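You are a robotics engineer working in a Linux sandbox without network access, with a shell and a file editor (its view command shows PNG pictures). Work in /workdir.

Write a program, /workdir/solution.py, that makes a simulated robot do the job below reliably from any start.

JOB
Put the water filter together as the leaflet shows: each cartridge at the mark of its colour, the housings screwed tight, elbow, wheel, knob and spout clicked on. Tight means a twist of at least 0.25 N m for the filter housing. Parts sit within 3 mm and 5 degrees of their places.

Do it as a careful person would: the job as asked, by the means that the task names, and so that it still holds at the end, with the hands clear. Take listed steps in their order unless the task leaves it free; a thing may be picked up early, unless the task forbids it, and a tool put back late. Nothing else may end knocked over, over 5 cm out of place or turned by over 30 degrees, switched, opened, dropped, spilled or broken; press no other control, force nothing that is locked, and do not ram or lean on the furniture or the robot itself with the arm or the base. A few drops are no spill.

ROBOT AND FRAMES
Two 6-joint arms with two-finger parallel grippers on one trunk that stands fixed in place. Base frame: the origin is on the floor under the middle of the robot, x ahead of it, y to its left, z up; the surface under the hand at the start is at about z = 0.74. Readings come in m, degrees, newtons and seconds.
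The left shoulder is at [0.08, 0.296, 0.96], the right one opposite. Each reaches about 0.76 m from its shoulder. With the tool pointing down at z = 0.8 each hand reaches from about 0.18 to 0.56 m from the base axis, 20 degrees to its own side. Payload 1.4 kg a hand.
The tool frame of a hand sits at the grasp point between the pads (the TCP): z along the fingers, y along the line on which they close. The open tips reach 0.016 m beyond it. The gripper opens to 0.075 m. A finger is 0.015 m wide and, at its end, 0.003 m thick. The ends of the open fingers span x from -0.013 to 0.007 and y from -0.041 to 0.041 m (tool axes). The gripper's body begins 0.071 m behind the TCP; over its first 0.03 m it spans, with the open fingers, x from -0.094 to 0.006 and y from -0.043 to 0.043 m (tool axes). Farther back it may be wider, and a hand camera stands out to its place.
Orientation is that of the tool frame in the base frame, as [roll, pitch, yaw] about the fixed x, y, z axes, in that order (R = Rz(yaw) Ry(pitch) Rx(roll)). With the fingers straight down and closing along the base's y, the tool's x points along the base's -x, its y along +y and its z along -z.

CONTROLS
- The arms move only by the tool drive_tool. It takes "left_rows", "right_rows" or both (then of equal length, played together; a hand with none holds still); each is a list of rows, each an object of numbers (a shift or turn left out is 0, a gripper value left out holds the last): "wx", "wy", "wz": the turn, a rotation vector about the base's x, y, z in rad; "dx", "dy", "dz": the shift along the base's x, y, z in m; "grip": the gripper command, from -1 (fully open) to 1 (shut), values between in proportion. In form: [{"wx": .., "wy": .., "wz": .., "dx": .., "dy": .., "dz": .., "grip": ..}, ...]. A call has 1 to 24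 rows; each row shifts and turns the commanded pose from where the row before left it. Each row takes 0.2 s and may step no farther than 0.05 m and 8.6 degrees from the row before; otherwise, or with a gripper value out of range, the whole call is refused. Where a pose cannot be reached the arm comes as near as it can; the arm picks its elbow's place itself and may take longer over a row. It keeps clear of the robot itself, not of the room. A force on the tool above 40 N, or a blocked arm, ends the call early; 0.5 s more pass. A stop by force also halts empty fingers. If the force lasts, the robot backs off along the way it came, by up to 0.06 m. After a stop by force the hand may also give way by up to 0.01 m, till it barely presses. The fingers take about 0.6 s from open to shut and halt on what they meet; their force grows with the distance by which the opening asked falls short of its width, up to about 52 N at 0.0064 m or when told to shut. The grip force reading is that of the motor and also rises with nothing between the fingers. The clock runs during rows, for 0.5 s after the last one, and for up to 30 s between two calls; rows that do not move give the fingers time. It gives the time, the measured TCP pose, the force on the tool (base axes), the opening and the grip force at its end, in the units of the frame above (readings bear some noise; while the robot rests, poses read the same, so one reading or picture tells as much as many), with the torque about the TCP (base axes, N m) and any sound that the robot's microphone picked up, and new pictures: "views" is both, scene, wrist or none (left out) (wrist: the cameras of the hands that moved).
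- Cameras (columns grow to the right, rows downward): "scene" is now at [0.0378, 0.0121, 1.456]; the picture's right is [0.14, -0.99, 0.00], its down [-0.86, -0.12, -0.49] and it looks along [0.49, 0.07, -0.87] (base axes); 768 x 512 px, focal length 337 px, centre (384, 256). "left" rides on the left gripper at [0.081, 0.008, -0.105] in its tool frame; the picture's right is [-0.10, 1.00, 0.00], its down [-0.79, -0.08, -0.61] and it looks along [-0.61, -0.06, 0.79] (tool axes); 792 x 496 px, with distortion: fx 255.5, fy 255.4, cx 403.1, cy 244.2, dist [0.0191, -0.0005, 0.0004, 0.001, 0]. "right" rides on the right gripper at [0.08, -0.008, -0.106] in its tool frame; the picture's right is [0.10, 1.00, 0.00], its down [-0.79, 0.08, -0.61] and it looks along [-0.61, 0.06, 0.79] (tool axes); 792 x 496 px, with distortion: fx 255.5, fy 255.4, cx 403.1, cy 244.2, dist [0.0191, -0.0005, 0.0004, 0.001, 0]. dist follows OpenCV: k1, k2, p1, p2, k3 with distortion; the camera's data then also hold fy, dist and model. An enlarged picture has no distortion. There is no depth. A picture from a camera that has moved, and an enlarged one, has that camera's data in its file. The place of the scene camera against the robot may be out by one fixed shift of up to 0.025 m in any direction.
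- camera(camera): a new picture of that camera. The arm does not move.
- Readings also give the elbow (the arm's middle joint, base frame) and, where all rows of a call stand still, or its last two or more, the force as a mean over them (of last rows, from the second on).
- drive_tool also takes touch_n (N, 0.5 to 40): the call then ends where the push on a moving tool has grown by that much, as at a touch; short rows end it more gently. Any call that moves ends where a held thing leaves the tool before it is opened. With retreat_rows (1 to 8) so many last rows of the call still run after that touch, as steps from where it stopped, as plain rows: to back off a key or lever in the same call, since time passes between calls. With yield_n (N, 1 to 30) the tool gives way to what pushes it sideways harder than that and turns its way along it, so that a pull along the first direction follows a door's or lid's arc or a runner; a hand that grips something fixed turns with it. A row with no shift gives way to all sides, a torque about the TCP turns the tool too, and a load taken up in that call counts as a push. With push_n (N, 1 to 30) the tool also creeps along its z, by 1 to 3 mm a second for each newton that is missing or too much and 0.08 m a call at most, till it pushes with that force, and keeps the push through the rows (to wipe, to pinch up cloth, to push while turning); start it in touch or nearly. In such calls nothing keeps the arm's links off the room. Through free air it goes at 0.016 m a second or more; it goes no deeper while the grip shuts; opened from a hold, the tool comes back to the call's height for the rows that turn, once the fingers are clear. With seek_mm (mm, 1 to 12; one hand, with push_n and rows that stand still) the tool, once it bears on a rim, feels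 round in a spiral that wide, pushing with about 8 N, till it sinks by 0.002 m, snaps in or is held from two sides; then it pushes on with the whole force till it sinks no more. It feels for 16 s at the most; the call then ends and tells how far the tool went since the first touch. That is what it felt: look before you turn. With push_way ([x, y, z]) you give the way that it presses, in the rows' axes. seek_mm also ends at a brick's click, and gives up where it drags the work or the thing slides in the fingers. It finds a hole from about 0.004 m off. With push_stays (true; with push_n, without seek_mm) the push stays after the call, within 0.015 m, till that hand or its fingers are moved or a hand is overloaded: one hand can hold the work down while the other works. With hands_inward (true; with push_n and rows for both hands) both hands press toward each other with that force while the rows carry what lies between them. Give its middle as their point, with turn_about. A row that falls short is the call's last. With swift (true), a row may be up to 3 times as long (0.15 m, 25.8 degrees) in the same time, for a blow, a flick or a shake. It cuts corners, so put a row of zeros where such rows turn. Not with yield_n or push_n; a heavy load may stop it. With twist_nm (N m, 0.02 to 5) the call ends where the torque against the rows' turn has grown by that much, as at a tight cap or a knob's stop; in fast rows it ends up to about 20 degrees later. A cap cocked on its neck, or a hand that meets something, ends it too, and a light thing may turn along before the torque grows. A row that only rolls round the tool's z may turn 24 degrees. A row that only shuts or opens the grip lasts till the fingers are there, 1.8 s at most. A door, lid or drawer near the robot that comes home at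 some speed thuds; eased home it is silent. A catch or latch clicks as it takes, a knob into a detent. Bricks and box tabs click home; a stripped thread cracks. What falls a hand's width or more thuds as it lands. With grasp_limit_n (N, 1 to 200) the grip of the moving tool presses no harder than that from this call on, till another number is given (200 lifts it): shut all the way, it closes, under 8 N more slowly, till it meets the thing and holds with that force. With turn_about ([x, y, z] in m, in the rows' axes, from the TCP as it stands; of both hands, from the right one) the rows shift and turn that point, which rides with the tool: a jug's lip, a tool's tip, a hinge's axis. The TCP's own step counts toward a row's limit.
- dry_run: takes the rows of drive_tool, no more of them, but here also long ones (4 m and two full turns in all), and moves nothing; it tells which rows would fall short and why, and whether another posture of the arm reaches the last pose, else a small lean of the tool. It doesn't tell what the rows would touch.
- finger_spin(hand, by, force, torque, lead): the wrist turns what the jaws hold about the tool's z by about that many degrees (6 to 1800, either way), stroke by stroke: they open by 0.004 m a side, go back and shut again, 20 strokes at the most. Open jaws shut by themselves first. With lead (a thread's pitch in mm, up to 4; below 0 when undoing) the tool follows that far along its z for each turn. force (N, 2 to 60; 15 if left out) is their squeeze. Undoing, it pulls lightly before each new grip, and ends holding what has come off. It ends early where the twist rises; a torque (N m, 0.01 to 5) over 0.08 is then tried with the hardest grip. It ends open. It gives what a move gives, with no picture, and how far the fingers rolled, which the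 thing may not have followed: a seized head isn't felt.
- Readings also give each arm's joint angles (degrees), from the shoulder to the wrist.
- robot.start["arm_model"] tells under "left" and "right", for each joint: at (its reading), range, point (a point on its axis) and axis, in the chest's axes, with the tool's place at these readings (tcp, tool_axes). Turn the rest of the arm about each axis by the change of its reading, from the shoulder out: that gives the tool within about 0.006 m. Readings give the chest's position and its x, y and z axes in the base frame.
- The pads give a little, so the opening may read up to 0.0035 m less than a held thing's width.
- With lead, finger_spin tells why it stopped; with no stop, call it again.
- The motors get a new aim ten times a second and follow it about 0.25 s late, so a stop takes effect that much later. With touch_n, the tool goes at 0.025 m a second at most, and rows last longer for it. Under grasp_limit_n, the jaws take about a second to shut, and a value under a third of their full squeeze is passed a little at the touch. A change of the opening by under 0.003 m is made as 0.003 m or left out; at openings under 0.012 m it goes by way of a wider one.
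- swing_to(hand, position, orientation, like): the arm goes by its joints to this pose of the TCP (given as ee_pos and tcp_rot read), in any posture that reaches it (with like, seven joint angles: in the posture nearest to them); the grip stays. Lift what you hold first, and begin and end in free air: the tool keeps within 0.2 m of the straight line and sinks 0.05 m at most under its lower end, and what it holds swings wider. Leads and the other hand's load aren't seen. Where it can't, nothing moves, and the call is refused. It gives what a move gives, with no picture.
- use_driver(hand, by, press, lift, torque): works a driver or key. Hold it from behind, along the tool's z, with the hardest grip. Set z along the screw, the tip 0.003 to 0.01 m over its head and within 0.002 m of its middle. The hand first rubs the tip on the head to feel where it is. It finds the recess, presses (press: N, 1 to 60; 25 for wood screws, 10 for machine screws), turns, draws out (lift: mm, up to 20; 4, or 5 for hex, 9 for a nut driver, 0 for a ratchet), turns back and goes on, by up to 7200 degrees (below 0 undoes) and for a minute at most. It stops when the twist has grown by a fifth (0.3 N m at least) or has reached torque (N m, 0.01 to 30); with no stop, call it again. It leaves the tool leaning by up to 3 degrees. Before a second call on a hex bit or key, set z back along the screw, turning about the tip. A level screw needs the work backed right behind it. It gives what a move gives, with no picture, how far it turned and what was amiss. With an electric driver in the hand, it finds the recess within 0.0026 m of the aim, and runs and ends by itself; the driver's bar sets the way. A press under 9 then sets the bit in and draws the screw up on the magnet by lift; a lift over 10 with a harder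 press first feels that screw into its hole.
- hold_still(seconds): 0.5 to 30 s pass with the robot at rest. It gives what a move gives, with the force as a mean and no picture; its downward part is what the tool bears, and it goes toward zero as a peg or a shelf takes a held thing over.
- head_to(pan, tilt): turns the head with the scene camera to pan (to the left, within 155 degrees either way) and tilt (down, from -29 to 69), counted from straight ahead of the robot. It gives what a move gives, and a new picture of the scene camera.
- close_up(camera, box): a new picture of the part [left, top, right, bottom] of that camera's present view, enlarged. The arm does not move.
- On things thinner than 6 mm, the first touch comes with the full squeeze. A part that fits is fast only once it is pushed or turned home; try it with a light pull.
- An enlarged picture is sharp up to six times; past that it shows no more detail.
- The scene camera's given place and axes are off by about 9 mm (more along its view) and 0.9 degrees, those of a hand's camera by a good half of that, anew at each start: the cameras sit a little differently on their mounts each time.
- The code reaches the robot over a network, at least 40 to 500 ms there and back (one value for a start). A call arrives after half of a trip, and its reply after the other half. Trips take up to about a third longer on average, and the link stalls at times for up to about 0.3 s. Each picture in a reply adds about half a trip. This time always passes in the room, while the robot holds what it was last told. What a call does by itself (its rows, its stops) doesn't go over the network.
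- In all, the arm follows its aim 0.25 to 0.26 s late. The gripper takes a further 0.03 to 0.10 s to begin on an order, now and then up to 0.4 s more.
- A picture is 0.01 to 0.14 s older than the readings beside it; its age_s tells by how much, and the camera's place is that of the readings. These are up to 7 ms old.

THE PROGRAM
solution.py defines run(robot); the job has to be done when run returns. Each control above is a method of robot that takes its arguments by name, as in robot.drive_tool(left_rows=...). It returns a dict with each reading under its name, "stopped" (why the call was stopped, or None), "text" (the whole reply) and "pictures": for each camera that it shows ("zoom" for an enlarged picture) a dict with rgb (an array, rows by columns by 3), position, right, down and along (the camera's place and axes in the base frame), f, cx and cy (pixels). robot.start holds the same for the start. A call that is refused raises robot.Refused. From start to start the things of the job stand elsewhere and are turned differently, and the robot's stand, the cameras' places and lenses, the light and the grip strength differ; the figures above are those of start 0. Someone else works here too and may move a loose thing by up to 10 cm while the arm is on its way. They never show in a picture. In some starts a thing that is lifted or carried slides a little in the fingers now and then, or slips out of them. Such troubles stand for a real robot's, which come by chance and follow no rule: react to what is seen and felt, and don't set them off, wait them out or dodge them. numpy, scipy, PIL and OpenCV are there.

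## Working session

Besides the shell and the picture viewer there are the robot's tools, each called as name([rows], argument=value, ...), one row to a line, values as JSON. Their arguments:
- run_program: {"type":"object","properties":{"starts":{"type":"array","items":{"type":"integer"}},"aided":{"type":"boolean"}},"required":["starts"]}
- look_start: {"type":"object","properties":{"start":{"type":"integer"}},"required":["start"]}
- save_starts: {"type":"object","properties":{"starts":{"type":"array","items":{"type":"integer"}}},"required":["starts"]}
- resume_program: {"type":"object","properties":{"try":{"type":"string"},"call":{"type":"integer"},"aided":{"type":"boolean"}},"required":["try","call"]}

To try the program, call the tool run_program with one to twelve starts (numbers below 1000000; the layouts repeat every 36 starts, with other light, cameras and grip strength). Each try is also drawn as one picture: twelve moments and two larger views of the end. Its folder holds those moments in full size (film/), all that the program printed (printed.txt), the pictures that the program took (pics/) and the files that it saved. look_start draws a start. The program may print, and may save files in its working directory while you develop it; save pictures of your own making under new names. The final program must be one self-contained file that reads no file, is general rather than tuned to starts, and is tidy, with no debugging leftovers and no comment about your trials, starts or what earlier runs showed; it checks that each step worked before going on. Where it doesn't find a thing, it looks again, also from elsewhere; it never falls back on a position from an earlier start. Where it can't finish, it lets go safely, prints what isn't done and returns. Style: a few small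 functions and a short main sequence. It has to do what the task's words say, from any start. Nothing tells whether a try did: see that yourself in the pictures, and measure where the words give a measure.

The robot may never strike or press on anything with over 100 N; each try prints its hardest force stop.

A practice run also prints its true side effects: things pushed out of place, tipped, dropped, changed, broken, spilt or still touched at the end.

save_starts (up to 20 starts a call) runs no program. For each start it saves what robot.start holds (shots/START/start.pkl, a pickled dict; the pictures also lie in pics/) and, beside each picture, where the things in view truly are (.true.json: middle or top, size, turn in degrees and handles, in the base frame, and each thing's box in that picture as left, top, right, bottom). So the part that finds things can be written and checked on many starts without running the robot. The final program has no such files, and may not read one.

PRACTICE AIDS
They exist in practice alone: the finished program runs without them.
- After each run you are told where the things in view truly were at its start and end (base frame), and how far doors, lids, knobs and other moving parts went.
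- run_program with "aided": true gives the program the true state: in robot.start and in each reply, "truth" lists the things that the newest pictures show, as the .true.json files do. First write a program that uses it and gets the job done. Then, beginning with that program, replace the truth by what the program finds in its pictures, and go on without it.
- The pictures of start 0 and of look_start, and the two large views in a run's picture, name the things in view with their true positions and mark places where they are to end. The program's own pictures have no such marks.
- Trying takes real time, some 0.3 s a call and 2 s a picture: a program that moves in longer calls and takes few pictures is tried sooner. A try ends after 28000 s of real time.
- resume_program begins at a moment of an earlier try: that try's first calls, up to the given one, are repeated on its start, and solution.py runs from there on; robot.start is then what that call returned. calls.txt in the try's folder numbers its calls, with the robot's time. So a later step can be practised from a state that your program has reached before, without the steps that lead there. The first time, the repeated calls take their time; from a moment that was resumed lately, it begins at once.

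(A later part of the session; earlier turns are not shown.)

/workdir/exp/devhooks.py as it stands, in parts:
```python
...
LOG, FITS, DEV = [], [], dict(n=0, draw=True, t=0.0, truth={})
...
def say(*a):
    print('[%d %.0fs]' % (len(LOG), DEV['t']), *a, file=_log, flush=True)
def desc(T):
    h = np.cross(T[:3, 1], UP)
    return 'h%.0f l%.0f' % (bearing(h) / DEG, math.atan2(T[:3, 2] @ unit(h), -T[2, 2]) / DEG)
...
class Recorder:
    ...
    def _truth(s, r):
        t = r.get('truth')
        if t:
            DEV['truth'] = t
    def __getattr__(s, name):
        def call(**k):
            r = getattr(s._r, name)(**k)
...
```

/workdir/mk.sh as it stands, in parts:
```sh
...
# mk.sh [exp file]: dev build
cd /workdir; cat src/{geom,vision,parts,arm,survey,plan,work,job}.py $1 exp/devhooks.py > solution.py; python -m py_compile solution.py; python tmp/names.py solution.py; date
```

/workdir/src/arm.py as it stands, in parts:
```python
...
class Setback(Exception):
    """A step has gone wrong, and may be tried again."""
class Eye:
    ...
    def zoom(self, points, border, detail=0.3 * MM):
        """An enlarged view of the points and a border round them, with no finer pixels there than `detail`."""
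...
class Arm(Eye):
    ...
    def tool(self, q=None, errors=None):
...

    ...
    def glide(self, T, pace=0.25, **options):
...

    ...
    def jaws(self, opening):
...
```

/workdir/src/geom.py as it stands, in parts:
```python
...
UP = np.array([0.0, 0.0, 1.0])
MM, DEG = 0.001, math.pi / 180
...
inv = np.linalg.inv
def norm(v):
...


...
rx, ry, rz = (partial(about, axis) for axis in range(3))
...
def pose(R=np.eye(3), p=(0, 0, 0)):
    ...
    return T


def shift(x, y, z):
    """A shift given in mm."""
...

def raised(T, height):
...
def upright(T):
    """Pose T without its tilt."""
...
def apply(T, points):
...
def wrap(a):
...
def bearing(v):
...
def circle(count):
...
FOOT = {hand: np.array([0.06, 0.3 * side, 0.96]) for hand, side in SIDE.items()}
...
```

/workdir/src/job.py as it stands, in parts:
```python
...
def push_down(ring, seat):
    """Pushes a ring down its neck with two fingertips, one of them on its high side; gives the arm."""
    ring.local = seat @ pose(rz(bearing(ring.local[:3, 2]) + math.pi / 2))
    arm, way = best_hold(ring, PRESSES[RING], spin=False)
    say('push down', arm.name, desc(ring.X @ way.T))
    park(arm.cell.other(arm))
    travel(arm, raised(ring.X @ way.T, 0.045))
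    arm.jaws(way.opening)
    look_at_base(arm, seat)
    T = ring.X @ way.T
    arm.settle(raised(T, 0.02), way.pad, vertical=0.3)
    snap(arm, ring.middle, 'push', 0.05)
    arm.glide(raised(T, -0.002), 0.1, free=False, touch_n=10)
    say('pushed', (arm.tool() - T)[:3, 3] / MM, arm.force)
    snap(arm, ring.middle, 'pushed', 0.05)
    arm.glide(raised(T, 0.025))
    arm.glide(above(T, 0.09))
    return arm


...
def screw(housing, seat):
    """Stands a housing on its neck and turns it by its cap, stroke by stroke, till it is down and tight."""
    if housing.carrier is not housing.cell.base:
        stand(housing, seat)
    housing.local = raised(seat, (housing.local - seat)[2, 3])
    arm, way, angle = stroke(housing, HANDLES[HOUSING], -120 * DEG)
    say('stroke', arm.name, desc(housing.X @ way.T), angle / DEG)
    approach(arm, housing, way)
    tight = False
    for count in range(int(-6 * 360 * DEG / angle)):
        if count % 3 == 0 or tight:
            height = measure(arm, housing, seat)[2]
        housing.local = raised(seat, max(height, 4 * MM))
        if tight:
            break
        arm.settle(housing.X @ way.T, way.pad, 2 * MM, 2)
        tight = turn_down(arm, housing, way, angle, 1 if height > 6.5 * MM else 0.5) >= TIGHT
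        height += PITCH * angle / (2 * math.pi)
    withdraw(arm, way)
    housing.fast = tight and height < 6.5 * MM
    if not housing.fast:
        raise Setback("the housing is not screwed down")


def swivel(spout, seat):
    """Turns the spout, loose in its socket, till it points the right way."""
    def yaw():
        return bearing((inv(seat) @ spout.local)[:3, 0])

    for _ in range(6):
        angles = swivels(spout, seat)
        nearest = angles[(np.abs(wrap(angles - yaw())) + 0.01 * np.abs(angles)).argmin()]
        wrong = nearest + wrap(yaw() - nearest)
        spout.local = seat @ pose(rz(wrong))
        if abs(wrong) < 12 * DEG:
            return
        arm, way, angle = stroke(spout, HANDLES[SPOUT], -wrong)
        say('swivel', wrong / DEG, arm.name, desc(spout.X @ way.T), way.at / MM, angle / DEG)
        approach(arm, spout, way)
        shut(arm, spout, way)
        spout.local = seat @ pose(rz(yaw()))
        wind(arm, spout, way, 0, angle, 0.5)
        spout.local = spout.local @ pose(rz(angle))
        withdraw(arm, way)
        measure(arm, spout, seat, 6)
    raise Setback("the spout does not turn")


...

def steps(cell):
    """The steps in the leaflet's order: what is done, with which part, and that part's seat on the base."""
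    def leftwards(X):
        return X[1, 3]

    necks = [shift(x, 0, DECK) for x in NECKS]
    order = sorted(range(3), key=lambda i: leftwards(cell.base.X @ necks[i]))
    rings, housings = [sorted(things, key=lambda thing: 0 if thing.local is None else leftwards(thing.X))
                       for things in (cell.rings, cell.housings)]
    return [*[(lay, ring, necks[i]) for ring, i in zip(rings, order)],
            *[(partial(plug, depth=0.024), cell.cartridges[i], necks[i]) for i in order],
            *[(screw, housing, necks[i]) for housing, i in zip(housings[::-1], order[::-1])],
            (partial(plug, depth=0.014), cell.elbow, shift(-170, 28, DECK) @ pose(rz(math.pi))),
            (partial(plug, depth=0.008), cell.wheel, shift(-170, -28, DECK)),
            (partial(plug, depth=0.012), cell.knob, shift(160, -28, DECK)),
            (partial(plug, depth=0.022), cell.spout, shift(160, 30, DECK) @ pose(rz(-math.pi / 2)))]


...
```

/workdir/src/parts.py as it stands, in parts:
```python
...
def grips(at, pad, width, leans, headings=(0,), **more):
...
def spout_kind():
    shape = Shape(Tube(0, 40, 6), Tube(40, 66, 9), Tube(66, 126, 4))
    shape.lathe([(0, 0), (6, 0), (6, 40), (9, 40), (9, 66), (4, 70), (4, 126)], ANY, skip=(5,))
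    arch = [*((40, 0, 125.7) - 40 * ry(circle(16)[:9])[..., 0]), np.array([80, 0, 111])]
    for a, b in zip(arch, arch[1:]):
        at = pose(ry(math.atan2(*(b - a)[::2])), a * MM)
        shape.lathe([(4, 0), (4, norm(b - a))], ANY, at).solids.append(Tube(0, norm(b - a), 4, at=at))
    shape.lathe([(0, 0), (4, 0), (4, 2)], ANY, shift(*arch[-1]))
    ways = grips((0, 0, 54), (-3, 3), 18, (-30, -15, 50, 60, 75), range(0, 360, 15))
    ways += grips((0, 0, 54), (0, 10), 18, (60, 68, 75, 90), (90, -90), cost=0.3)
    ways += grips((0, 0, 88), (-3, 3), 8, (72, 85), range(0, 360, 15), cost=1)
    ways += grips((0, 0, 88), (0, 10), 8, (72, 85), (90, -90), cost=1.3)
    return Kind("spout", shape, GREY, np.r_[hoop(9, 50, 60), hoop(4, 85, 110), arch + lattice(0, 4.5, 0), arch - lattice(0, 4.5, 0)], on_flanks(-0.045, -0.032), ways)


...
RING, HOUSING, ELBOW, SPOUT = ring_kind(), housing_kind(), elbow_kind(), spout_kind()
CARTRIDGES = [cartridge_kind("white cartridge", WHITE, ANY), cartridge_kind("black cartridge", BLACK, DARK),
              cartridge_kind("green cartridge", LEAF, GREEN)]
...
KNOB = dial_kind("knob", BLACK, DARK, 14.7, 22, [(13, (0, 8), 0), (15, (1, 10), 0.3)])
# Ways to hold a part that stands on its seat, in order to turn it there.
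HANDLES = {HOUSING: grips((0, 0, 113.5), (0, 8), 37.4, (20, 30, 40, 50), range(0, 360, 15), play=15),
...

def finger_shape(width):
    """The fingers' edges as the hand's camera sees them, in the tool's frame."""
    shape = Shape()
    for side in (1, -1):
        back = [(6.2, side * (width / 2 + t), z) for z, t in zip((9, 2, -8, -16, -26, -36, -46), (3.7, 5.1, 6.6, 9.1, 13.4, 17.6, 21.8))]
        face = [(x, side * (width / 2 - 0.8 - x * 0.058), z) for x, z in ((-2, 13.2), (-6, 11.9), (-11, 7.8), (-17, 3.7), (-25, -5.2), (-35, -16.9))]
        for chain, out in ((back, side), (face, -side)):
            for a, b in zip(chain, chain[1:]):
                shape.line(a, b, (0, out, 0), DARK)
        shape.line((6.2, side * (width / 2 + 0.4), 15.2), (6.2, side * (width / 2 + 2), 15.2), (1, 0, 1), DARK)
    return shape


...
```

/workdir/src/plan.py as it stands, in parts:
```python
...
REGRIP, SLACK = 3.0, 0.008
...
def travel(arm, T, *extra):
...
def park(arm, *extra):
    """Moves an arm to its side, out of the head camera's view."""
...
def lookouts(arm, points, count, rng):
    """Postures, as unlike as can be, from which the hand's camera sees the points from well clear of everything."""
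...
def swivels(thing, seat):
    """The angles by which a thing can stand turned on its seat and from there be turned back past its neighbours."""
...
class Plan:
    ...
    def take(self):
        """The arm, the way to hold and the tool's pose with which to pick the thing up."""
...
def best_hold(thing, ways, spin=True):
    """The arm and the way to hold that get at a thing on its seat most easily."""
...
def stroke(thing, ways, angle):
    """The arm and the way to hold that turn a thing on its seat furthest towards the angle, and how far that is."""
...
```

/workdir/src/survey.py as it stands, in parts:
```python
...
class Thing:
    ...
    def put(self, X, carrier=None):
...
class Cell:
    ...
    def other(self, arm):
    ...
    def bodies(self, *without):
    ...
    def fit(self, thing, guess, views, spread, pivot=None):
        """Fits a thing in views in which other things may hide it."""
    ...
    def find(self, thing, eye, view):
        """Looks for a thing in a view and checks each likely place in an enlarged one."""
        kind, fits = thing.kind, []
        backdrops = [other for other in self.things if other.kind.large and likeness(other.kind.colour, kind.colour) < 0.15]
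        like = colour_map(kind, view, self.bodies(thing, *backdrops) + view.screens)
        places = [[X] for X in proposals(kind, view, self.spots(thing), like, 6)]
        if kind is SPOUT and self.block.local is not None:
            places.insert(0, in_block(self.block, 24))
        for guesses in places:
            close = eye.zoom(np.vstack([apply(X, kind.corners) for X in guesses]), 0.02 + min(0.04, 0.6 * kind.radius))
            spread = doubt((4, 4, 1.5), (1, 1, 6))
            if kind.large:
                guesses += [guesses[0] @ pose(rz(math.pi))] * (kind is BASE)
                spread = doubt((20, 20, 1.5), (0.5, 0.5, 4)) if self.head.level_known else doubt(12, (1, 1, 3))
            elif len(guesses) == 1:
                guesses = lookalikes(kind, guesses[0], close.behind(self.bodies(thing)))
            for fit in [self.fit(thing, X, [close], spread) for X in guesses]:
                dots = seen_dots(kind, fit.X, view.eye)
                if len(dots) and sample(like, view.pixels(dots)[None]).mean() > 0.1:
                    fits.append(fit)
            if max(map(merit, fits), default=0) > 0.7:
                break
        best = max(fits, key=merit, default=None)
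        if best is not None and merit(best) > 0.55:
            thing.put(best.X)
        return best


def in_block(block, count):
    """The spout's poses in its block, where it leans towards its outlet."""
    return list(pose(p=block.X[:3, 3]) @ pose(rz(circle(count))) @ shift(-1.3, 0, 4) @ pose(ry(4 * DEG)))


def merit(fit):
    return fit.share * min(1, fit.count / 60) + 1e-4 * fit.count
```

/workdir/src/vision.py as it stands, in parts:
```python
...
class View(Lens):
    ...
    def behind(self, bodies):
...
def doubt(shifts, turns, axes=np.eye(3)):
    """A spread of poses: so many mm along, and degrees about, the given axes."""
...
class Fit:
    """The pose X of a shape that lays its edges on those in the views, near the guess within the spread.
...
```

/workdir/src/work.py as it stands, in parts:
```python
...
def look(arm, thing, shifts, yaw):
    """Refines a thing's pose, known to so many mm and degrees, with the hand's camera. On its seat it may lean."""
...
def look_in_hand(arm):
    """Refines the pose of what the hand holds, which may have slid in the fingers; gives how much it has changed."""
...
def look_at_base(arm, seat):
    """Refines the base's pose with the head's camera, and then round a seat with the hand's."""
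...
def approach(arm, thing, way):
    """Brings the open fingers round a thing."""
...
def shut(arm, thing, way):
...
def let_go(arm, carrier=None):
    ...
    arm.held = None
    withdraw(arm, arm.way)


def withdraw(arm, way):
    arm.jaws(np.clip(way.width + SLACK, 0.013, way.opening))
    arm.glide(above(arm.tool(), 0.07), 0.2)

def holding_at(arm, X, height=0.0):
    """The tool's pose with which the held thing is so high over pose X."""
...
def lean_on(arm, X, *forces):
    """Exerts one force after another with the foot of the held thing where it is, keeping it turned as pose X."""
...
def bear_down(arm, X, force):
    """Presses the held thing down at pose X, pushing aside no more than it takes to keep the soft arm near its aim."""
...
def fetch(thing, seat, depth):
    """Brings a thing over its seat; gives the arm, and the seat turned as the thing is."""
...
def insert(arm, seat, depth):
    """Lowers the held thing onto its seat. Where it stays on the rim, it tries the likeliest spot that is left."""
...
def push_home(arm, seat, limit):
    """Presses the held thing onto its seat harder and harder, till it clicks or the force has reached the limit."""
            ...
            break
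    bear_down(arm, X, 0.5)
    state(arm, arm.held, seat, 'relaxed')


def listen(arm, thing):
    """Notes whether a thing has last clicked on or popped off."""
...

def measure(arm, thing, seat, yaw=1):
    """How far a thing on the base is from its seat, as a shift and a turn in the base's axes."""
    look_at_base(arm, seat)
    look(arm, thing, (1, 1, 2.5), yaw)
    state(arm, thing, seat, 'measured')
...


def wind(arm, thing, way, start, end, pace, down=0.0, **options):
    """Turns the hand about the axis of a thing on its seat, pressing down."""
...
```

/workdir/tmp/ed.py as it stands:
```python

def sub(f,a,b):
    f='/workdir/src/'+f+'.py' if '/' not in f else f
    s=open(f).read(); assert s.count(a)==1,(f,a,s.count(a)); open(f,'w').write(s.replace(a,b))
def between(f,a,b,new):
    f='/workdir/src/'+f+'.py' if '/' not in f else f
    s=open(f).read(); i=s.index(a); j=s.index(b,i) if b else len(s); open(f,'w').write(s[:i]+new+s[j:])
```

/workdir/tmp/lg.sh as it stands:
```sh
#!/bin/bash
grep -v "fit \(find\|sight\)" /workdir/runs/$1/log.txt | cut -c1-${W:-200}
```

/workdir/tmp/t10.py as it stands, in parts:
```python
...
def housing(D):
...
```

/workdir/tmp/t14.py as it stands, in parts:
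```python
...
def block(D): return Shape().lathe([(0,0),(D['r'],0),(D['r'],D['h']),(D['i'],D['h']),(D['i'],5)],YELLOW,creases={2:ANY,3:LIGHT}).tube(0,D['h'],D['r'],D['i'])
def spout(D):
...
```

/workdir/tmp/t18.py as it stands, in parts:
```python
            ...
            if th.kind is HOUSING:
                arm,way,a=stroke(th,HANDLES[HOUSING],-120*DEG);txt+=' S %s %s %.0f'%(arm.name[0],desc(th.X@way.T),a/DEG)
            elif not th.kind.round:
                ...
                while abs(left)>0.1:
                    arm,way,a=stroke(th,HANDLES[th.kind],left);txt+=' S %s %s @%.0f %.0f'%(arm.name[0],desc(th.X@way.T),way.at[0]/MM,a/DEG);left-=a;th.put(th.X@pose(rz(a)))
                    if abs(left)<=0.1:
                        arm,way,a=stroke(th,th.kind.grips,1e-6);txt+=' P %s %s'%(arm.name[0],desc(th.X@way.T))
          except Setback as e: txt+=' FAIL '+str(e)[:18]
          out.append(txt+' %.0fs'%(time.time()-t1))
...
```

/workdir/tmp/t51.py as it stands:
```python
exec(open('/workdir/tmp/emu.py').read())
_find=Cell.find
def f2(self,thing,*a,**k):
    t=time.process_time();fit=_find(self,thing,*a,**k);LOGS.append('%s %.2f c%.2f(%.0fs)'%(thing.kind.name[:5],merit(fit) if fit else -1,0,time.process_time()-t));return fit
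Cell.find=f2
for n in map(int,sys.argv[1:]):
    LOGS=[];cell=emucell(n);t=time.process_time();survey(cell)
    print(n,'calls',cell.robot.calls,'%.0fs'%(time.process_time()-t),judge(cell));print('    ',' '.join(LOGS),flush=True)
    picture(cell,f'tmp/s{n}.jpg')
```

View /workdir/tmp/m2.png

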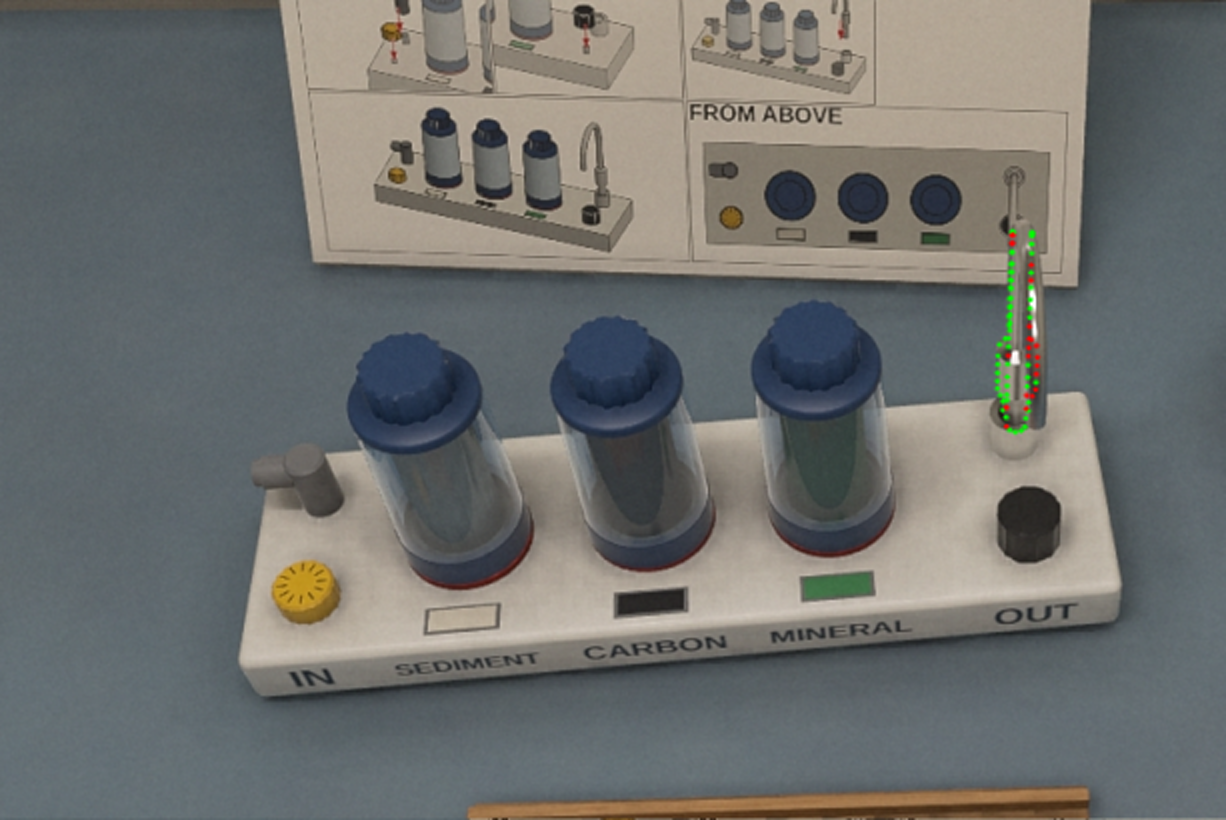

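```bash
cd /workdir && for s in 217 222 223 225 216; do echo "== $s"; W=170 tmp/lg.sh 030_start$s | awk '/STEP 9 /{f=1} /STEP 10 /{f=0} f' | grep "press\|relaxed off\|!!" | tail -9 | cut -c1-160 ; done; grep -h "relaxed off" runs/030_start*/log.txt | cut -c1-150 | awk '{print}' | tail -45
```

```text
== 217
[912 1441s] press 8.5 off [-1.36  1.17 -2.83] tilt [ 0.34  0.34 -0.31] F [ 0.8 -2.   9. ] M [ 0.03 -0.01 -0.01] w 32.6
[913 1442s] press 10.0 off [-1.63  1.85 -3.85] tilt [ 0.16  0.66 -0.45] F [ 1.2 -1.5  8.7] M [ 0.05 -0.04  0.01] w 32.6
[914 1444s] press 11.5 off [-2.    1.61 -4.1 ] tilt [ 0.09  1.07 -0.55] F [-1.6  0.   9.9] M [ 0.14 -0.02  0.03] w 32.6
[915 1445s] press 13.0 off [-1.45  0.96 -4.43] tilt [ 0.3   1.15 -0.52] F [-2.1  0.8 11.1] M [ 0.13 -0.03  0.06] w 32.6
[916 1446s]   !! drive_tool None {'heard': 'snap'}
[916 1446s] press 14.5 off [-1.54  0.8  -5.05] tilt [ 0.5   1.1  -0.52] F [-4.2  2.6 11.5] M [0.19 0.16 0.13] w 32.6
[917 1448s]   !! drive_tool None {'heard': 'pop'}
[917 1448s] relaxed off [-1.45 -0.21  0.67] tilt [-0.14  0.85 -0.02] F [ 2.1 -2.6 -1.7] M [-0.02 -0.06 -0.04] w 32.6
[918 1449s]   !! drive_tool None {'heard': 'snap'}
== 222
[896 1191s] press 13.0 off [-4.03  0.21 -5.17] tilt [ 0.36  0.79 -1.12] F [-4.3  5.  11.2] M [ 0.22 -0.03  0.06] w 32.6
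[897 1192s] press 14.5 off [-3.26 -0.71 -5.39] tilt [ 0.47  0.83 -1.11] F [-4.8  3.6 12.7] M [ 0.22 -0.08  0.12] w 32.6
[898 1193s] press 16.0 off [-4.38 -0.59 -5.23] tilt [ 0.65  0.92 -1.08] F [-3.8  2.7 14.4] M [0.34 0.   0.14] w 32.6
[899 1194s] press 17.5 off [-4.14 -0.59 -5.72] tilt [ 0.74  0.95 -0.97] F [-7.1  6.9 14.4] M [0.33 0.04 0.12] w 32.6
[900 1194s]   !! drive_tool None {'heard': 'snap'}
[900 1194s] press 19.0 off [-3.44 -0.61 -7.07] tilt [ 0.76  0.86 -0.89] F [-8.   5.1 17. ] M [ 0.41 -0.11  0.12] w 32.6
[901 1197s]   !! drive_tool None {'heard': 'pop'}
[901 1197s] relaxed off [-0.26 -2.29  0.03] tilt [-0.36  0.12 -0.32] F [ 1.2 -1.2  0.4] M [ 0.   -0.07  0.03] w 32.6
[902 1198s]   !! drive_tool None {'heard': 'snap'}
== 223
[875 1175s] press 11.5 off [ 1.2   1.39 -1.99] tilt [ 0.73 -0.17  0.86] F [-2.8 -0.1  9.4] M [ 0.06 -0.09 -0.03] w 32.4
[876 1176s] press 13.0 off [ 1.41  1.46 -2.2 ] tilt [ 0.83 -0.21  0.84] F [-4.5 -1.2 11.6] M [ 0.05 -0.06  0.02] w 32.4
[877 1177s] press 14.5 off [ 2.37  1.43 -2.46] tilt [ 0.75 -0.35  0.81] F [-6.3 -1.5 14.2] M [0.11 0.   0.02] w 32.4
[878 1178s] press 16.0 off [ 4.42  2.13 -2.99] tilt [ 0.84 -0.29  1.12] F [-7.8 -3.7 15.6] M [0.09 0.01 0.06] w 32.4
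[879 1178s] press 17.5 off [ 4.11  1.88 -2.94] tilt [ 0.77 -0.59  1.15] F [-7.3 -2.3 15.2] M [0.04 0.02 0.04] w 32.4
[880 1179s] press 19.0 off [ 4.18  1.98 -3.14] tilt [ 0.77 -0.54  1.16] F [-8.2 -3.2 16.6] M [0.03 0.13 0.  ] w 32.4
[881 1180s]   !! drive_tool None {'heard': 'snap'}
[881 1180s] press 20.5 off [ 4.58  2.6  -3.83] tilt [ 0.77 -0.59  1.25] F [-8.3 -2.7 16.9] M [-0.07 -0.15  0.02] w 32.4
[882 1182s] relaxed off [1.76 0.27 0.35] tilt [-0.09 -0.06  0.72] F [-1.5 -0.6  1.2] M [ 0.15 -0.06  0.23] w 32.4
== 225
[876 1146s] press 7.0 off [ 0.77  1.68 -0.  ] tilt [ 0.27 -0.26 -0.42] F [-0.3  0.6  8.1] M [ 0.06 -0.01  0.  ] w 32.5
[877 1147s] press 8.5 off [ 0.04  2.07 -0.79] tilt [ 0.16 -0.07 -0.46] F [-1.3  0.2 10.1] M [0.07 0.03 0.04] w 32.5
[878 1148s] press 10.0 off [-1.48  3.46 -1.44] tilt [ 0.37 -0.31 -0.54] F [-0.5  1.5  9.3] M [ 0.01 -0.13 -0.06] w 32.5
[879 1150s]   !! drive_tool stopped in row 1 (left hand): the arm was blocked; the commanded pose is now the measured one {}
[879 1150s] press 11.5 off [-1.49  0.36  1.97] tilt [-0.33 -0.06 -0.07] F [ 0.3 -0.4  0.3] M [-0.05 -0.08  0.02] w 32.5
[880 1152s] press 13.0 off [ 0.79  2.14 -2.31] tilt [ 0.36 -0.25 -0.33] F [-1.7  1.4 15. ] M [ 0.13 -0.1   0.07] w 32.5
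[881 1152s]   !! drive_tool None {'heard': 'snap'}
[881 1152s] press 14.5 off [-0.29  2.6  -3.05] tilt [ 0.46 -0.25 -0.43] F [-3.4  3.5 15.9] M [0.06 0.04 0.05] w 32.5
[882 1154s] relaxed off [ 0.12  0.14 -0.27] tilt [ 0.26 -0.05  0.13] F [-3.2  1.4  2.2] M [-0.28 -0.2  -0.09] w 32.5
== 216
[980 1500s] press 7.0 off [-0.05 -0.88 -0.86] tilt [-0.12  0.04  0.4 ] F [1.9 0.5 6.3] M [-0.06  0.05 -0.01] w 32.2
[981 1501s] press 8.5 off [-0.37 -1.52 -1.65] tilt [-0.22  0.12  0.34] F [-0.5  0.4  7.2] M [-0.01  0.04  0.03] w 32.2
[982 1502s] press 10.0 off [-1.35 -1.75 -1.97] tilt [-0.12  0.2   0.4 ] F [ 1.6 -0.6 10. ] M [-0.09  0.07  0.03] w 32.2
[983 1503s] press 11.5 off [-0.39 -2.89 -3.06] tilt [-0.62  0.05  0.39] F [-2.1 -0.3 10.4] M [-0.08 -0.02  0.  ] w 32.2
[984 1504s] press 13.0 off [-0.3  -3.36 -3.54] tilt [-0.71  0.04  0.29] F [ 0.9  0.  12.2] M [-0.14  0.01  0.  ] w 32.2
[985 1505s]   !! drive_tool None {'heard': 'snap'}
[985 1505s] press 14.5 off [-0.8  -3.07 -4.57] tilt [-0.61  0.13  0.44] F [ 3.   0.4 13.8] M [-0.3   0.38 -0.13] w 32.2
[986 1508s] relaxed off [-0.58  0.14  0.41] tilt [ 0.28 -0.15  0.3 ] F [4.1 0.9 1.6] M [-0.06  0.32 -0.02] w 32.2
[405 581s] relaxed off [ 0.11  0.43 -0.37] tilt [0.09 0.04 0.  ] F [-1.4  1.5  0. ] M [-0.01 -0.05 -0.01] w 36.7
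[947 1675s] relaxed off [ 0.37 -0.7  -0.12] tilt [ 0.05 -0.28  0.1 ] F [-1.   0.2 -1.8] M [ 0.05  0.34 -0.14] w 17.7
[993 1740s] relaxed off [-0.73  0.02  0.2 ] tilt [-0.23  0.4   0.21] F [-5.   0.7 -0.4] M [-0.05 -0.13  0.01] w 26.8
[1041 1814s] relaxed off [0.21 0.57 0.46] tilt [ 0.03  0.19 -0.29] F [0.3 0.3 0.2] M [ 0.04  0.1  -0.06] w 28.9
[1149 2001s] relaxed off [ 0.58 -0.57  0.23] tilt [-0.09 -0.41 -0.2 ] F [1.1 0.  0.8] M [-0.05  0.24  0.11] w 16.6
[360 375s] relaxed off [-0.34 -0.31  0.64] tilt [ 0.35 -0.42 -0.2 ] F [-3.7  1.9 -0.7] M [-0.03 -0.07 -0.03] w 36.3
[416 428s] relaxed off [-1.02 -0.01  0.82] tilt [ 0.31 -0.06  0.1 ] F [-1.4  0.3 -2.2] M [ 0.   -0.08  0.05] w 36.7
[471 476s] relaxed off [0.18 0.33 1.06] tilt [ 0.55 -0.04  0.23] F [ 0.9  0.7 -0.5] M [-0.03 -0.07 -0.05] w 36.7
[996 1342s] relaxed off [-0.3  -0.38 -0.48] tilt [-0.05  0.09  0.32] F [3.2 1.8 0.1] M [-0.08  0.18 -0.04] w 17.9
[1042 1387s] relaxed off [-0.45  0.62 -0.28] tilt [-0.09 -0.12  0.2 ] F [-2.2 -1.2 -1. ] M [-0.06 -0.1  -0.02] w 27.0
[1091 1439s] relaxed off [-0.   -0.03  0.2 ] tilt [ 0.37 -0.31  0.14] F [-1.3  1.3  0. ] M [ 0.1   0.25 -0.02] w 28.9
[1253 1670s] relaxed off [-1.66  1.44 -2.35] tilt [ 0.44 -0.   -0.13] F [3.  1.4 0.4] M [ 0.17 -0.09  0.13] w 16.9
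[270 292s] relaxed off [-0.19  1.42 -0.51] tilt [ 0.31 -0.27  0.06] F [ 4.4 -3.5 -2.9] M [-0.01 -0.05 -0.04] w 37.1
[334 372s] relaxed off [-3.14 -4.16  3.64] tilt [-0.24  0.14  0.15] F [-1.9  0.1  0.6] M [0.08 0.1  0.01] w 36.0
[389 423s] relaxed off [-1.12  1.04  0.21] tilt [ 0.4  -0.17  0.04] F [ 0.9 -0.2 -1.3] M [-0.02 -0.08  0.01] w 37.1
[993 1380s] relaxed off [-0.77  0.57  0.76] tilt [ 0.05 -0.33 -0.19] F [3.7 1.  1.5] M [0.12 0.02 0.  ] w 17.7
[1040 1429s] relaxed off [0.27 0.27 0.07] tilt [ 0.06 -0.14  0.21] F [-2.4  0.7 -0.4] M [-0.12 -0.12 -0.01] w 26.9
[1087 1489s] relaxed off [0.5  0.4  0.33] tilt [0.23 0.1  0.  ] F [1.3 0.  0.8] M [0.11 0.22 0.  ] w 28.9
[268 261s] relaxed off [-0.26  0.45 -0.02] tilt [-0.47  0.32 -0.18] F [ 1.8 -2.3 -2.1] M [-0.1  -0.09 -0.02] w 36.7
[327 315s] relaxed off [ 0.19 -0.32  0.95] tilt [-0.71 -0.01 -0.12] F [ 4.5 -2.9 -2.7] M [-0.03 -0.03 -0.04] w 36.3
[383 366s] relaxed off [ 0.4  -0.37 -0.46] tilt [-0.2   0.05  0.11] F [-1.2  1.  -0.7] M [-0.01 -0.06  0.03] w 36.3
[901 1197s] relaxed off [-0.26 -2.29  0.03] tilt [-0.36  0.12 -0.32] F [ 1.2 -1.2  0.4] M [ 0.   -0.07  0.03] w 32.6
[955 1266s] relaxed off [ 0.32 -0.59  0.15] tilt [ 0.03 -0.24 -0.2 ] F [-1.5  0.3 -0.9] M [ 0.06 -0.1   0.01] w 26.6
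[1013 1339s] relaxed off [0.18 0.05 0.44] tilt [-0.72  0.08  0.03] F [ 1.2 -0.8 -0.5] M [0.01 0.08 0.03] w 28.8
[1072 1418s] relaxed off [ 4.52 -4.32 -0.85] tilt [-1.03 -0.84  0.08] F [ 0.4 -0.6 -2.3] M [ 0.18 -0.33  0.01] w 16.7
[259 258s] relaxed off [ 0.29 -0.53 -0.63] tilt [-0.09 -0.13  0.09] F [ 0.2 -0.4  1.6] M [ 0.08  0.05 -0.01] w 36.0
[320 323s] relaxed off [-0.58 -0.15 -0.11] tilt [-0.67  0.39  0.09] F [-1.1  0.6 -0.3] M [-0.05 -0.05 -0.03] w 36.9
[376 372s] relaxed off [ 0.14 -0.88 -0.07] tilt [-0.27  0.05 -0.16] F [-1.9  1.  -1.1] M [ 0.   -0.04  0.03] w 36.9
[882 1182s] relaxed off [1.76 0.27 0.35] tilt [-0.09 -0.06  0.72] F [-1.5 -0.6  1.2] M [ 0.15 -0.06  0.23] w 32.4
[930 1234s] relaxed off [ 0.3  -0.23  0.43] tilt [-0.46 -0.15 -0.4 ] F [ 0.3  0.2 -1.1] M [ 0.19  0.2  -0.02] w 26.4
[977 1301s] relaxed off [-0.03  1.09  0.15] tilt [-0.36  0.18  0.24] F [-3.1  1.  -0.7] M [-0.11  0.01 -0.03] w 28.8
[1046 1415s] relaxed off [-0.34 -1.12  0.87] tilt [ 0.05 -0.09 -0.38] F [0.6 0.8 0.2] M [ 0.06 -0.02 -0.07] w 16.8
[294 408s] relaxed off [-0.21  1.33 -0.2 ] tilt [-0.48  0.17  0.  ] F [0.1 0.4 2. ] M [0.11 0.1  0.05] w 36.4
[350 480s] relaxed off [-1.05  0.89 -0.34] tilt [ 0.18 -0.12 -0.14] F [-0.7  0.4  0.1] M [-0.02 -0.06  0.03] w 36.4
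[407 550s] relaxed off [ 0.22 -0.24  0.05] tilt [ 0.17 -0.   -0.34] F [-1.   0.3 -0.9] M [-0.03 -0.07 -0.03] w 36.4
[884 1502s] relaxed off [0.14 0.32 0.12] tilt [ 0.14 -0.23  0.22] F [2.4 1.2 0.6] M [-0.02  0.   -0.03] w 17.8
[930 1566s] relaxed off [-0.03 -0.74  0.06] tilt [-0.13 -0.1   0.2 ] F [-1.  -0.6 -1.8] M [ 0.13  0.1  -0.03] w 26.6
[976 1637s] relaxed off [-0.5  -0.03  0.71] tilt [ 0.48  0.29 -0.19] F [2.  2.4 0.5] M [-0.23  0.22  0.04] w 28.7
[267 256s] relaxed off [0.69 0.49 2.51] tilt [-0.63  0.17 -0.26] F [ 4.1 -1.9 -1.5] M [-0.03  0.04 -0.07] w 36.5
[328 308s] relaxed off [-0.08  0.26  0.53] tilt [-0.06 -0.06  0.24] F [-0.2  0.2 -1.3] M [-0.04 -0.04  0.01] w 37.1
[385 358s] relaxed off [ 1.52 -0.22  0.89] tilt [-0.52 -0.24  0.  ] F [ 4.  -0.6 -0.5] M [0.05 0.03 0.02] w 36.8
[882 1154s] relaxed off [ 0.12  0.14 -0.27] tilt [ 0.26 -0.05  0.13] F [-3.2  1.4  2.2] M [-0.28 -0.2  -0.09] w 32.5
[928 1207s] relaxed off [ 2.24 -0.32  0.02] tilt [-0.09 -0.14  0.33] F [-2.4  2.5  1. ] M [-0.1   0.01  0.03] w 26.4
[985 1274s] relaxed off [-0.02 -0.07  0.25] tilt [-0.85 -0.11 -0.14] F [-0.1 -0.2 -1.3] M [-0.03  0.07  0.  ] w 28.7
[1111 1455s] relaxed off [ 2.01 -4.12  1.27] tilt [-0.87 -0.83  0.22] F [ 6.5 -1.3  0.5] M [-0.01 -0.1   0.01] w 16.8
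```

```bash
cd /workdir && python - <<'E'
exec(open('tmp/ed.py').read())
sub('parts','''    ways += grips((0, 0, 88), (-3, 3), 8, (72, 85), range(0, 360, 15), cost=1)
    ways += grips((0, 0, 88), (0, 10), 8, (72, 85), (90, -90), cost=1.3)
''','''    ways += grips((0, 0, 88), (-3, 3), 8, (72, 85), range(0, 360, 15), cost=1.5)
    ways += grips((0, 0, 88), (0, 10), 8, (72, 85), (90, -90), cost=1.8)
''')
between('parts','# Ways to hold a part that stands on its seat','\n\ndef finger_shape','''# Ways to turn a part that stands on its seat, and to push a ring down with a fingertip on either side of its neck.
CAP_GRIPS = grips((0, 0, 113.5), (0, 8), 37.4, (20, 30, 40, 50), range(0, 360, 15), play=15)
SWIVEL_GRIPS = SPOUT.grips + grips((80, 0, 119), (0, 8), 8, (30, 45, 60, 75), range(0, 360, 15), cost=0.3, play=32)
RING_PUSHES = [way for turn in range(-45, 46, 15)
               for way in grips((0, 0, 4.5), (0, 16), 51, (0, 15, 30), (turn, turn + 180), cost=abs(turn) / 15, play=0)]
''')
sub('job','PRESSES[RING]','RING_PUSHES')
sub('job','HANDLES[HOUSING]','CAP_GRIPS')
sub('survey','''        if kind is SPOUT and self.block.local is not None:
            places.insert(0, in_block(self.block, 24))
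''','''        if kind is SPOUT and self.block.local is not None:
            places.insert(0, list(leaning(raised(upright(self.block.X), 4 * MM), circle(24), 4)))
        if kind is SPOUT and thing.seat is not None:
            places.insert(0, list(leaning(self.base.X @ thing.seat, circle(24), 2)))
''')
between('survey','def in_block(','\n\ndef merit','''def leaning(hole, yaw, degrees):
    """The spout's pose in a hole, where it leans towards its outlet."""
    return hole @ pose(rz(yaw)) @ shift(-degrees / 3, 0, 0) @ pose(ry(degrees * DEG))
''')
sub('work','''    bear_down(arm, X, 0.5)
''','''    for force in (4, 0.5):
        lean_on(arm, thing.X, -force * UP)
''')
between('job','def swivel(spout, seat):','\n\ndef steps(cell)','''def turn_on(thing, seat):
    """The angle by which a thing is turned on its seat."""
    return bearing((inv(thing.cell.base.X @ seat) @ thing.X)[:3, 0])


def sight_spout(spout, seat):
    """Sees from several sides how the spout is turned in its socket; it is so shiny that one view can mislead."""
    def fits(yaw, turn):
        X = leaning(cell.base.X @ seat, yaw, 2)
        return [Fit(SPOUT.shape, X, [view], X[:3, 3], doubt((2, 2, 1), (1, 1, turn))) for view in views]

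    cell, views, corners = spout.cell, [], apply(spout.X, SPOUT.corners)
    arm = min(cell.arms, key=lambda arm: norm(FOOT[arm.name] - spout.middle))
    park(cell.other(arm))
    for q in lookouts(arm, corners, 3, cell.chance):
        travel(arm, arm.tool(q))
        views.append(arm.zoom(corners, 0.04).behind(cell.bodies(spout)))
    park(arm)
    look_at_base(arm, seat)
    views.append(cell.head.zoom(corners, 0.04).behind(cell.bodies(spout)))
    yaw = max(turn_on(spout, seat) + np.radians(range(-24, 25, 2)), key=lambda yaw: sum(map(merit, fits(yaw, 0.7))))
    F = fits(yaw, 1.5)
    say('sight_spout', 'was %.1f' % (turn_on(spout, seat) / DEG), 'best %.1f' % (yaw / DEG), [(round(f.share, 2), f.count, round(float(bearing((inv(cell.base.X @ seat) @ f.X)[:3, 0])) / DEG, 1)) for f in F], true_turn())
    if max(map(merit, F)) < 0.55:
        raise Setback("the spout is not in its socket")
    yaw += np.median([bearing((inv(cell.base.X @ seat @ pose(rz(yaw))) @ fit.X)[:3, 0]) for fit in F])
    spout.local = leaning(seat, yaw, 2)
    return yaw


def swivel(spout, seat):
    """Turns the spout, loose in its socket, till it points about the right way; gives the angle that is left."""
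    for _ in range(6):
        yaw, angles = sight_spout(spout, seat), swivels(spout, seat)
        nearest = angles[(np.abs(wrap(angles - yaw)) + 0.01 * np.abs(angles)).argmin()]
        wrong = nearest + wrap(yaw - nearest)
        if abs(wrong) < 12 * DEG:
            return wrong
        spout.local = seat @ pose(rz(wrong))
        arm, way, angle = stroke(spout, SWIVEL_GRIPS, -wrong)
        say('swivel', wrong / DEG, arm.name, desc(spout.X @ way.T), way.at / MM, angle / DEG)
        spout.local = leaning(seat, wrong, 2)
        approach(arm, spout, way)
        shut(arm, spout, way)
        spout.local = seat @ pose(rz(wrong))
        wind(arm, spout, way, 0, angle, 0.5)
        spout.local = seat @ pose(rz(wrong + angle))
        withdraw(arm, way.opening)
    raise Setback("the spout does not turn")


def take_again(thing, seat):
    """Grips a part that stands loosely on its seat, and sets it straight; gives the arm."""
    yaw = swivel(thing, seat) if thing.kind is SPOUT else None
    arm, way = best_hold(thing, thing.kind.grips)
    say('press grip', arm.name, desc(thing.X @ way.T), way.at / MM)
    take(arm, thing, way)
    look_at_base(arm, seat)
    look_in_hand(arm)
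    say('taken again', turn_on(thing, seat) / DEG, true_turn())
    if yaw is not None:
        thing.put(thing.X @ pose(rz(yaw - turn_on(thing, seat))), arm)
    arm.glide(holding_at(arm, arm.cell.base.X @ as_turned(thing, seat)), free=False)
    return arm


def as_turned(thing, seat):
    """A seat, turned as the thing is if that is round."""
    return seat @ pose(rz(thing.kind.round * turn_on(thing, seat)))


def plug(thing, seat, depth):
    """Puts a part on its pin or in its socket and presses it home: till it clicks, or a cartridge till it is down."""
    base, clicks = thing.cell.base, thing.kind not in CARTRIDGES
    if thing.carrier is not base:
        arm, turned = fetch(thing, seat, depth)
        insert(arm, turned, depth)
        if thing.kind is SPOUT:
            let_go(arm, base)
            thing.local = turned
    if thing.carrier is base:
        arm = take_again(thing, seat)
    seat = as_turned(thing, seat)
    push_home(arm, seat, 31 if clicks else 12)
    let_go(arm, base)
    listen(arm, thing)
    thing.local = seat
    if not clicks:
        off = measure(arm, thing, seat)
        thing.fast = norm(off[:2]) < 3 * MM and off[2] < 2.5 * MM and norm(off[3:5]) < 4.5 * DEG
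    if not thing.fast:
        raise Setback(f"the {thing.kind.name} does not sit fast")
    thing.local = seat
''')
sub('work','''    withdraw(arm, arm.way)


def withdraw(arm, way):
    arm.jaws(np.clip(way.width + SLACK, 0.013, way.opening))
''','''    withdraw(arm, np.clip(arm.way.width + SLACK, 0.013, arm.way.opening))


def withdraw(arm, opening):
    arm.jaws(opening)
''')
sub('job','''    withdraw(arm, way)
    housing.fast''','''    withdraw(arm, way.opening)
    housing.fast''')
sub('work','def measure(arm, thing, seat, yaw=1):','def measure(arm, thing, seat):')
sub('work','look(arm, thing, (1, 1, 2.5), yaw)','look(arm, thing, (1, 1, 2.5), 1)')
sub('exp/devhooks.py','def desc(T):','''def true_turn():
    t = {x['name']: x['yaw'] for x in DEV.get('known', {}).values()}
    return 'TRUE %s' % {k[-5:]: round((t[k] - t['filter base'] + 180) % 360 - 180, 1) for k in t if k[-5:] in ('elbow', 'spout') and 'filter base' in t}
def desc(T):''') if False else None
s=open('exp/devhooks.py').read()
s=s.replace('def desc(T):','''def true_turn():
    t = DEV.get('yaws', {})
    return 'TRUE %s' % {k[-5:]: round((t[k] - t['filter base'] + 180) % 360 - 180, 1) for k in t if k[-5:] in ('elbow', 'spout') and 'filter base' in t}
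def desc(T):''').replace("            DEV['truth'] = t\n","            DEV['truth'] = t\n            for x in (t['things'] if isinstance(t, dict) else t): DEV.setdefault('yaws', {})[x['name']] = x.get('yaw')\n")
open('exp/devhooks.py','w').write(s)
s=open('tmp/t18.py').read().replace('HANDLES[HOUSING]','CAP_GRIPS').replace('HANDLES[th.kind]','SWIVEL_GRIPS')
s=s.replace('''                    if abs(left)<=0.1:
                        arm,way,a=stroke(th,th.kind.grips,1e-6);txt+=' P %s %s'%(arm.name[0],desc(th.X@way.T))
''','''                if th.kind is SPOUT:
                    arm,way=best_hold(th,th.kind.grips);txt+=' P %s %s @%.0f'%(arm.name[0],desc(th.X@way.T),way.at[2]/MM)
                    arm=min(cell.arms, key=lambda arm: norm(FOOT[arm.name] - th.middle));txt+=' L%d'%len(lookouts(arm,apply(th.X,SPOUT.corners),3,cell.chance))
''')
open('tmp/t18.py','w').write(s)
E
grep -n "in_block\|HANDLES\|PRESSES" src/*.py tmp/dev.py tmp/t51.py; grep -l "'truth'" runs/*/log.pkl | head -3;  (ONLY=spout python tmp/t18.py $(seq 0 2 35) > tmp/o1.txt &  ONLY=spout python tmp/t18.py $(seq 1 2 35) > tmp/o2.txt; wait); sort -n tmp/o1.txt tmp/o2.txt
```

```text
Still running in the background as job /tmp/bash_jobs.1000/4ea8498c45c6 (pid 8872).
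```

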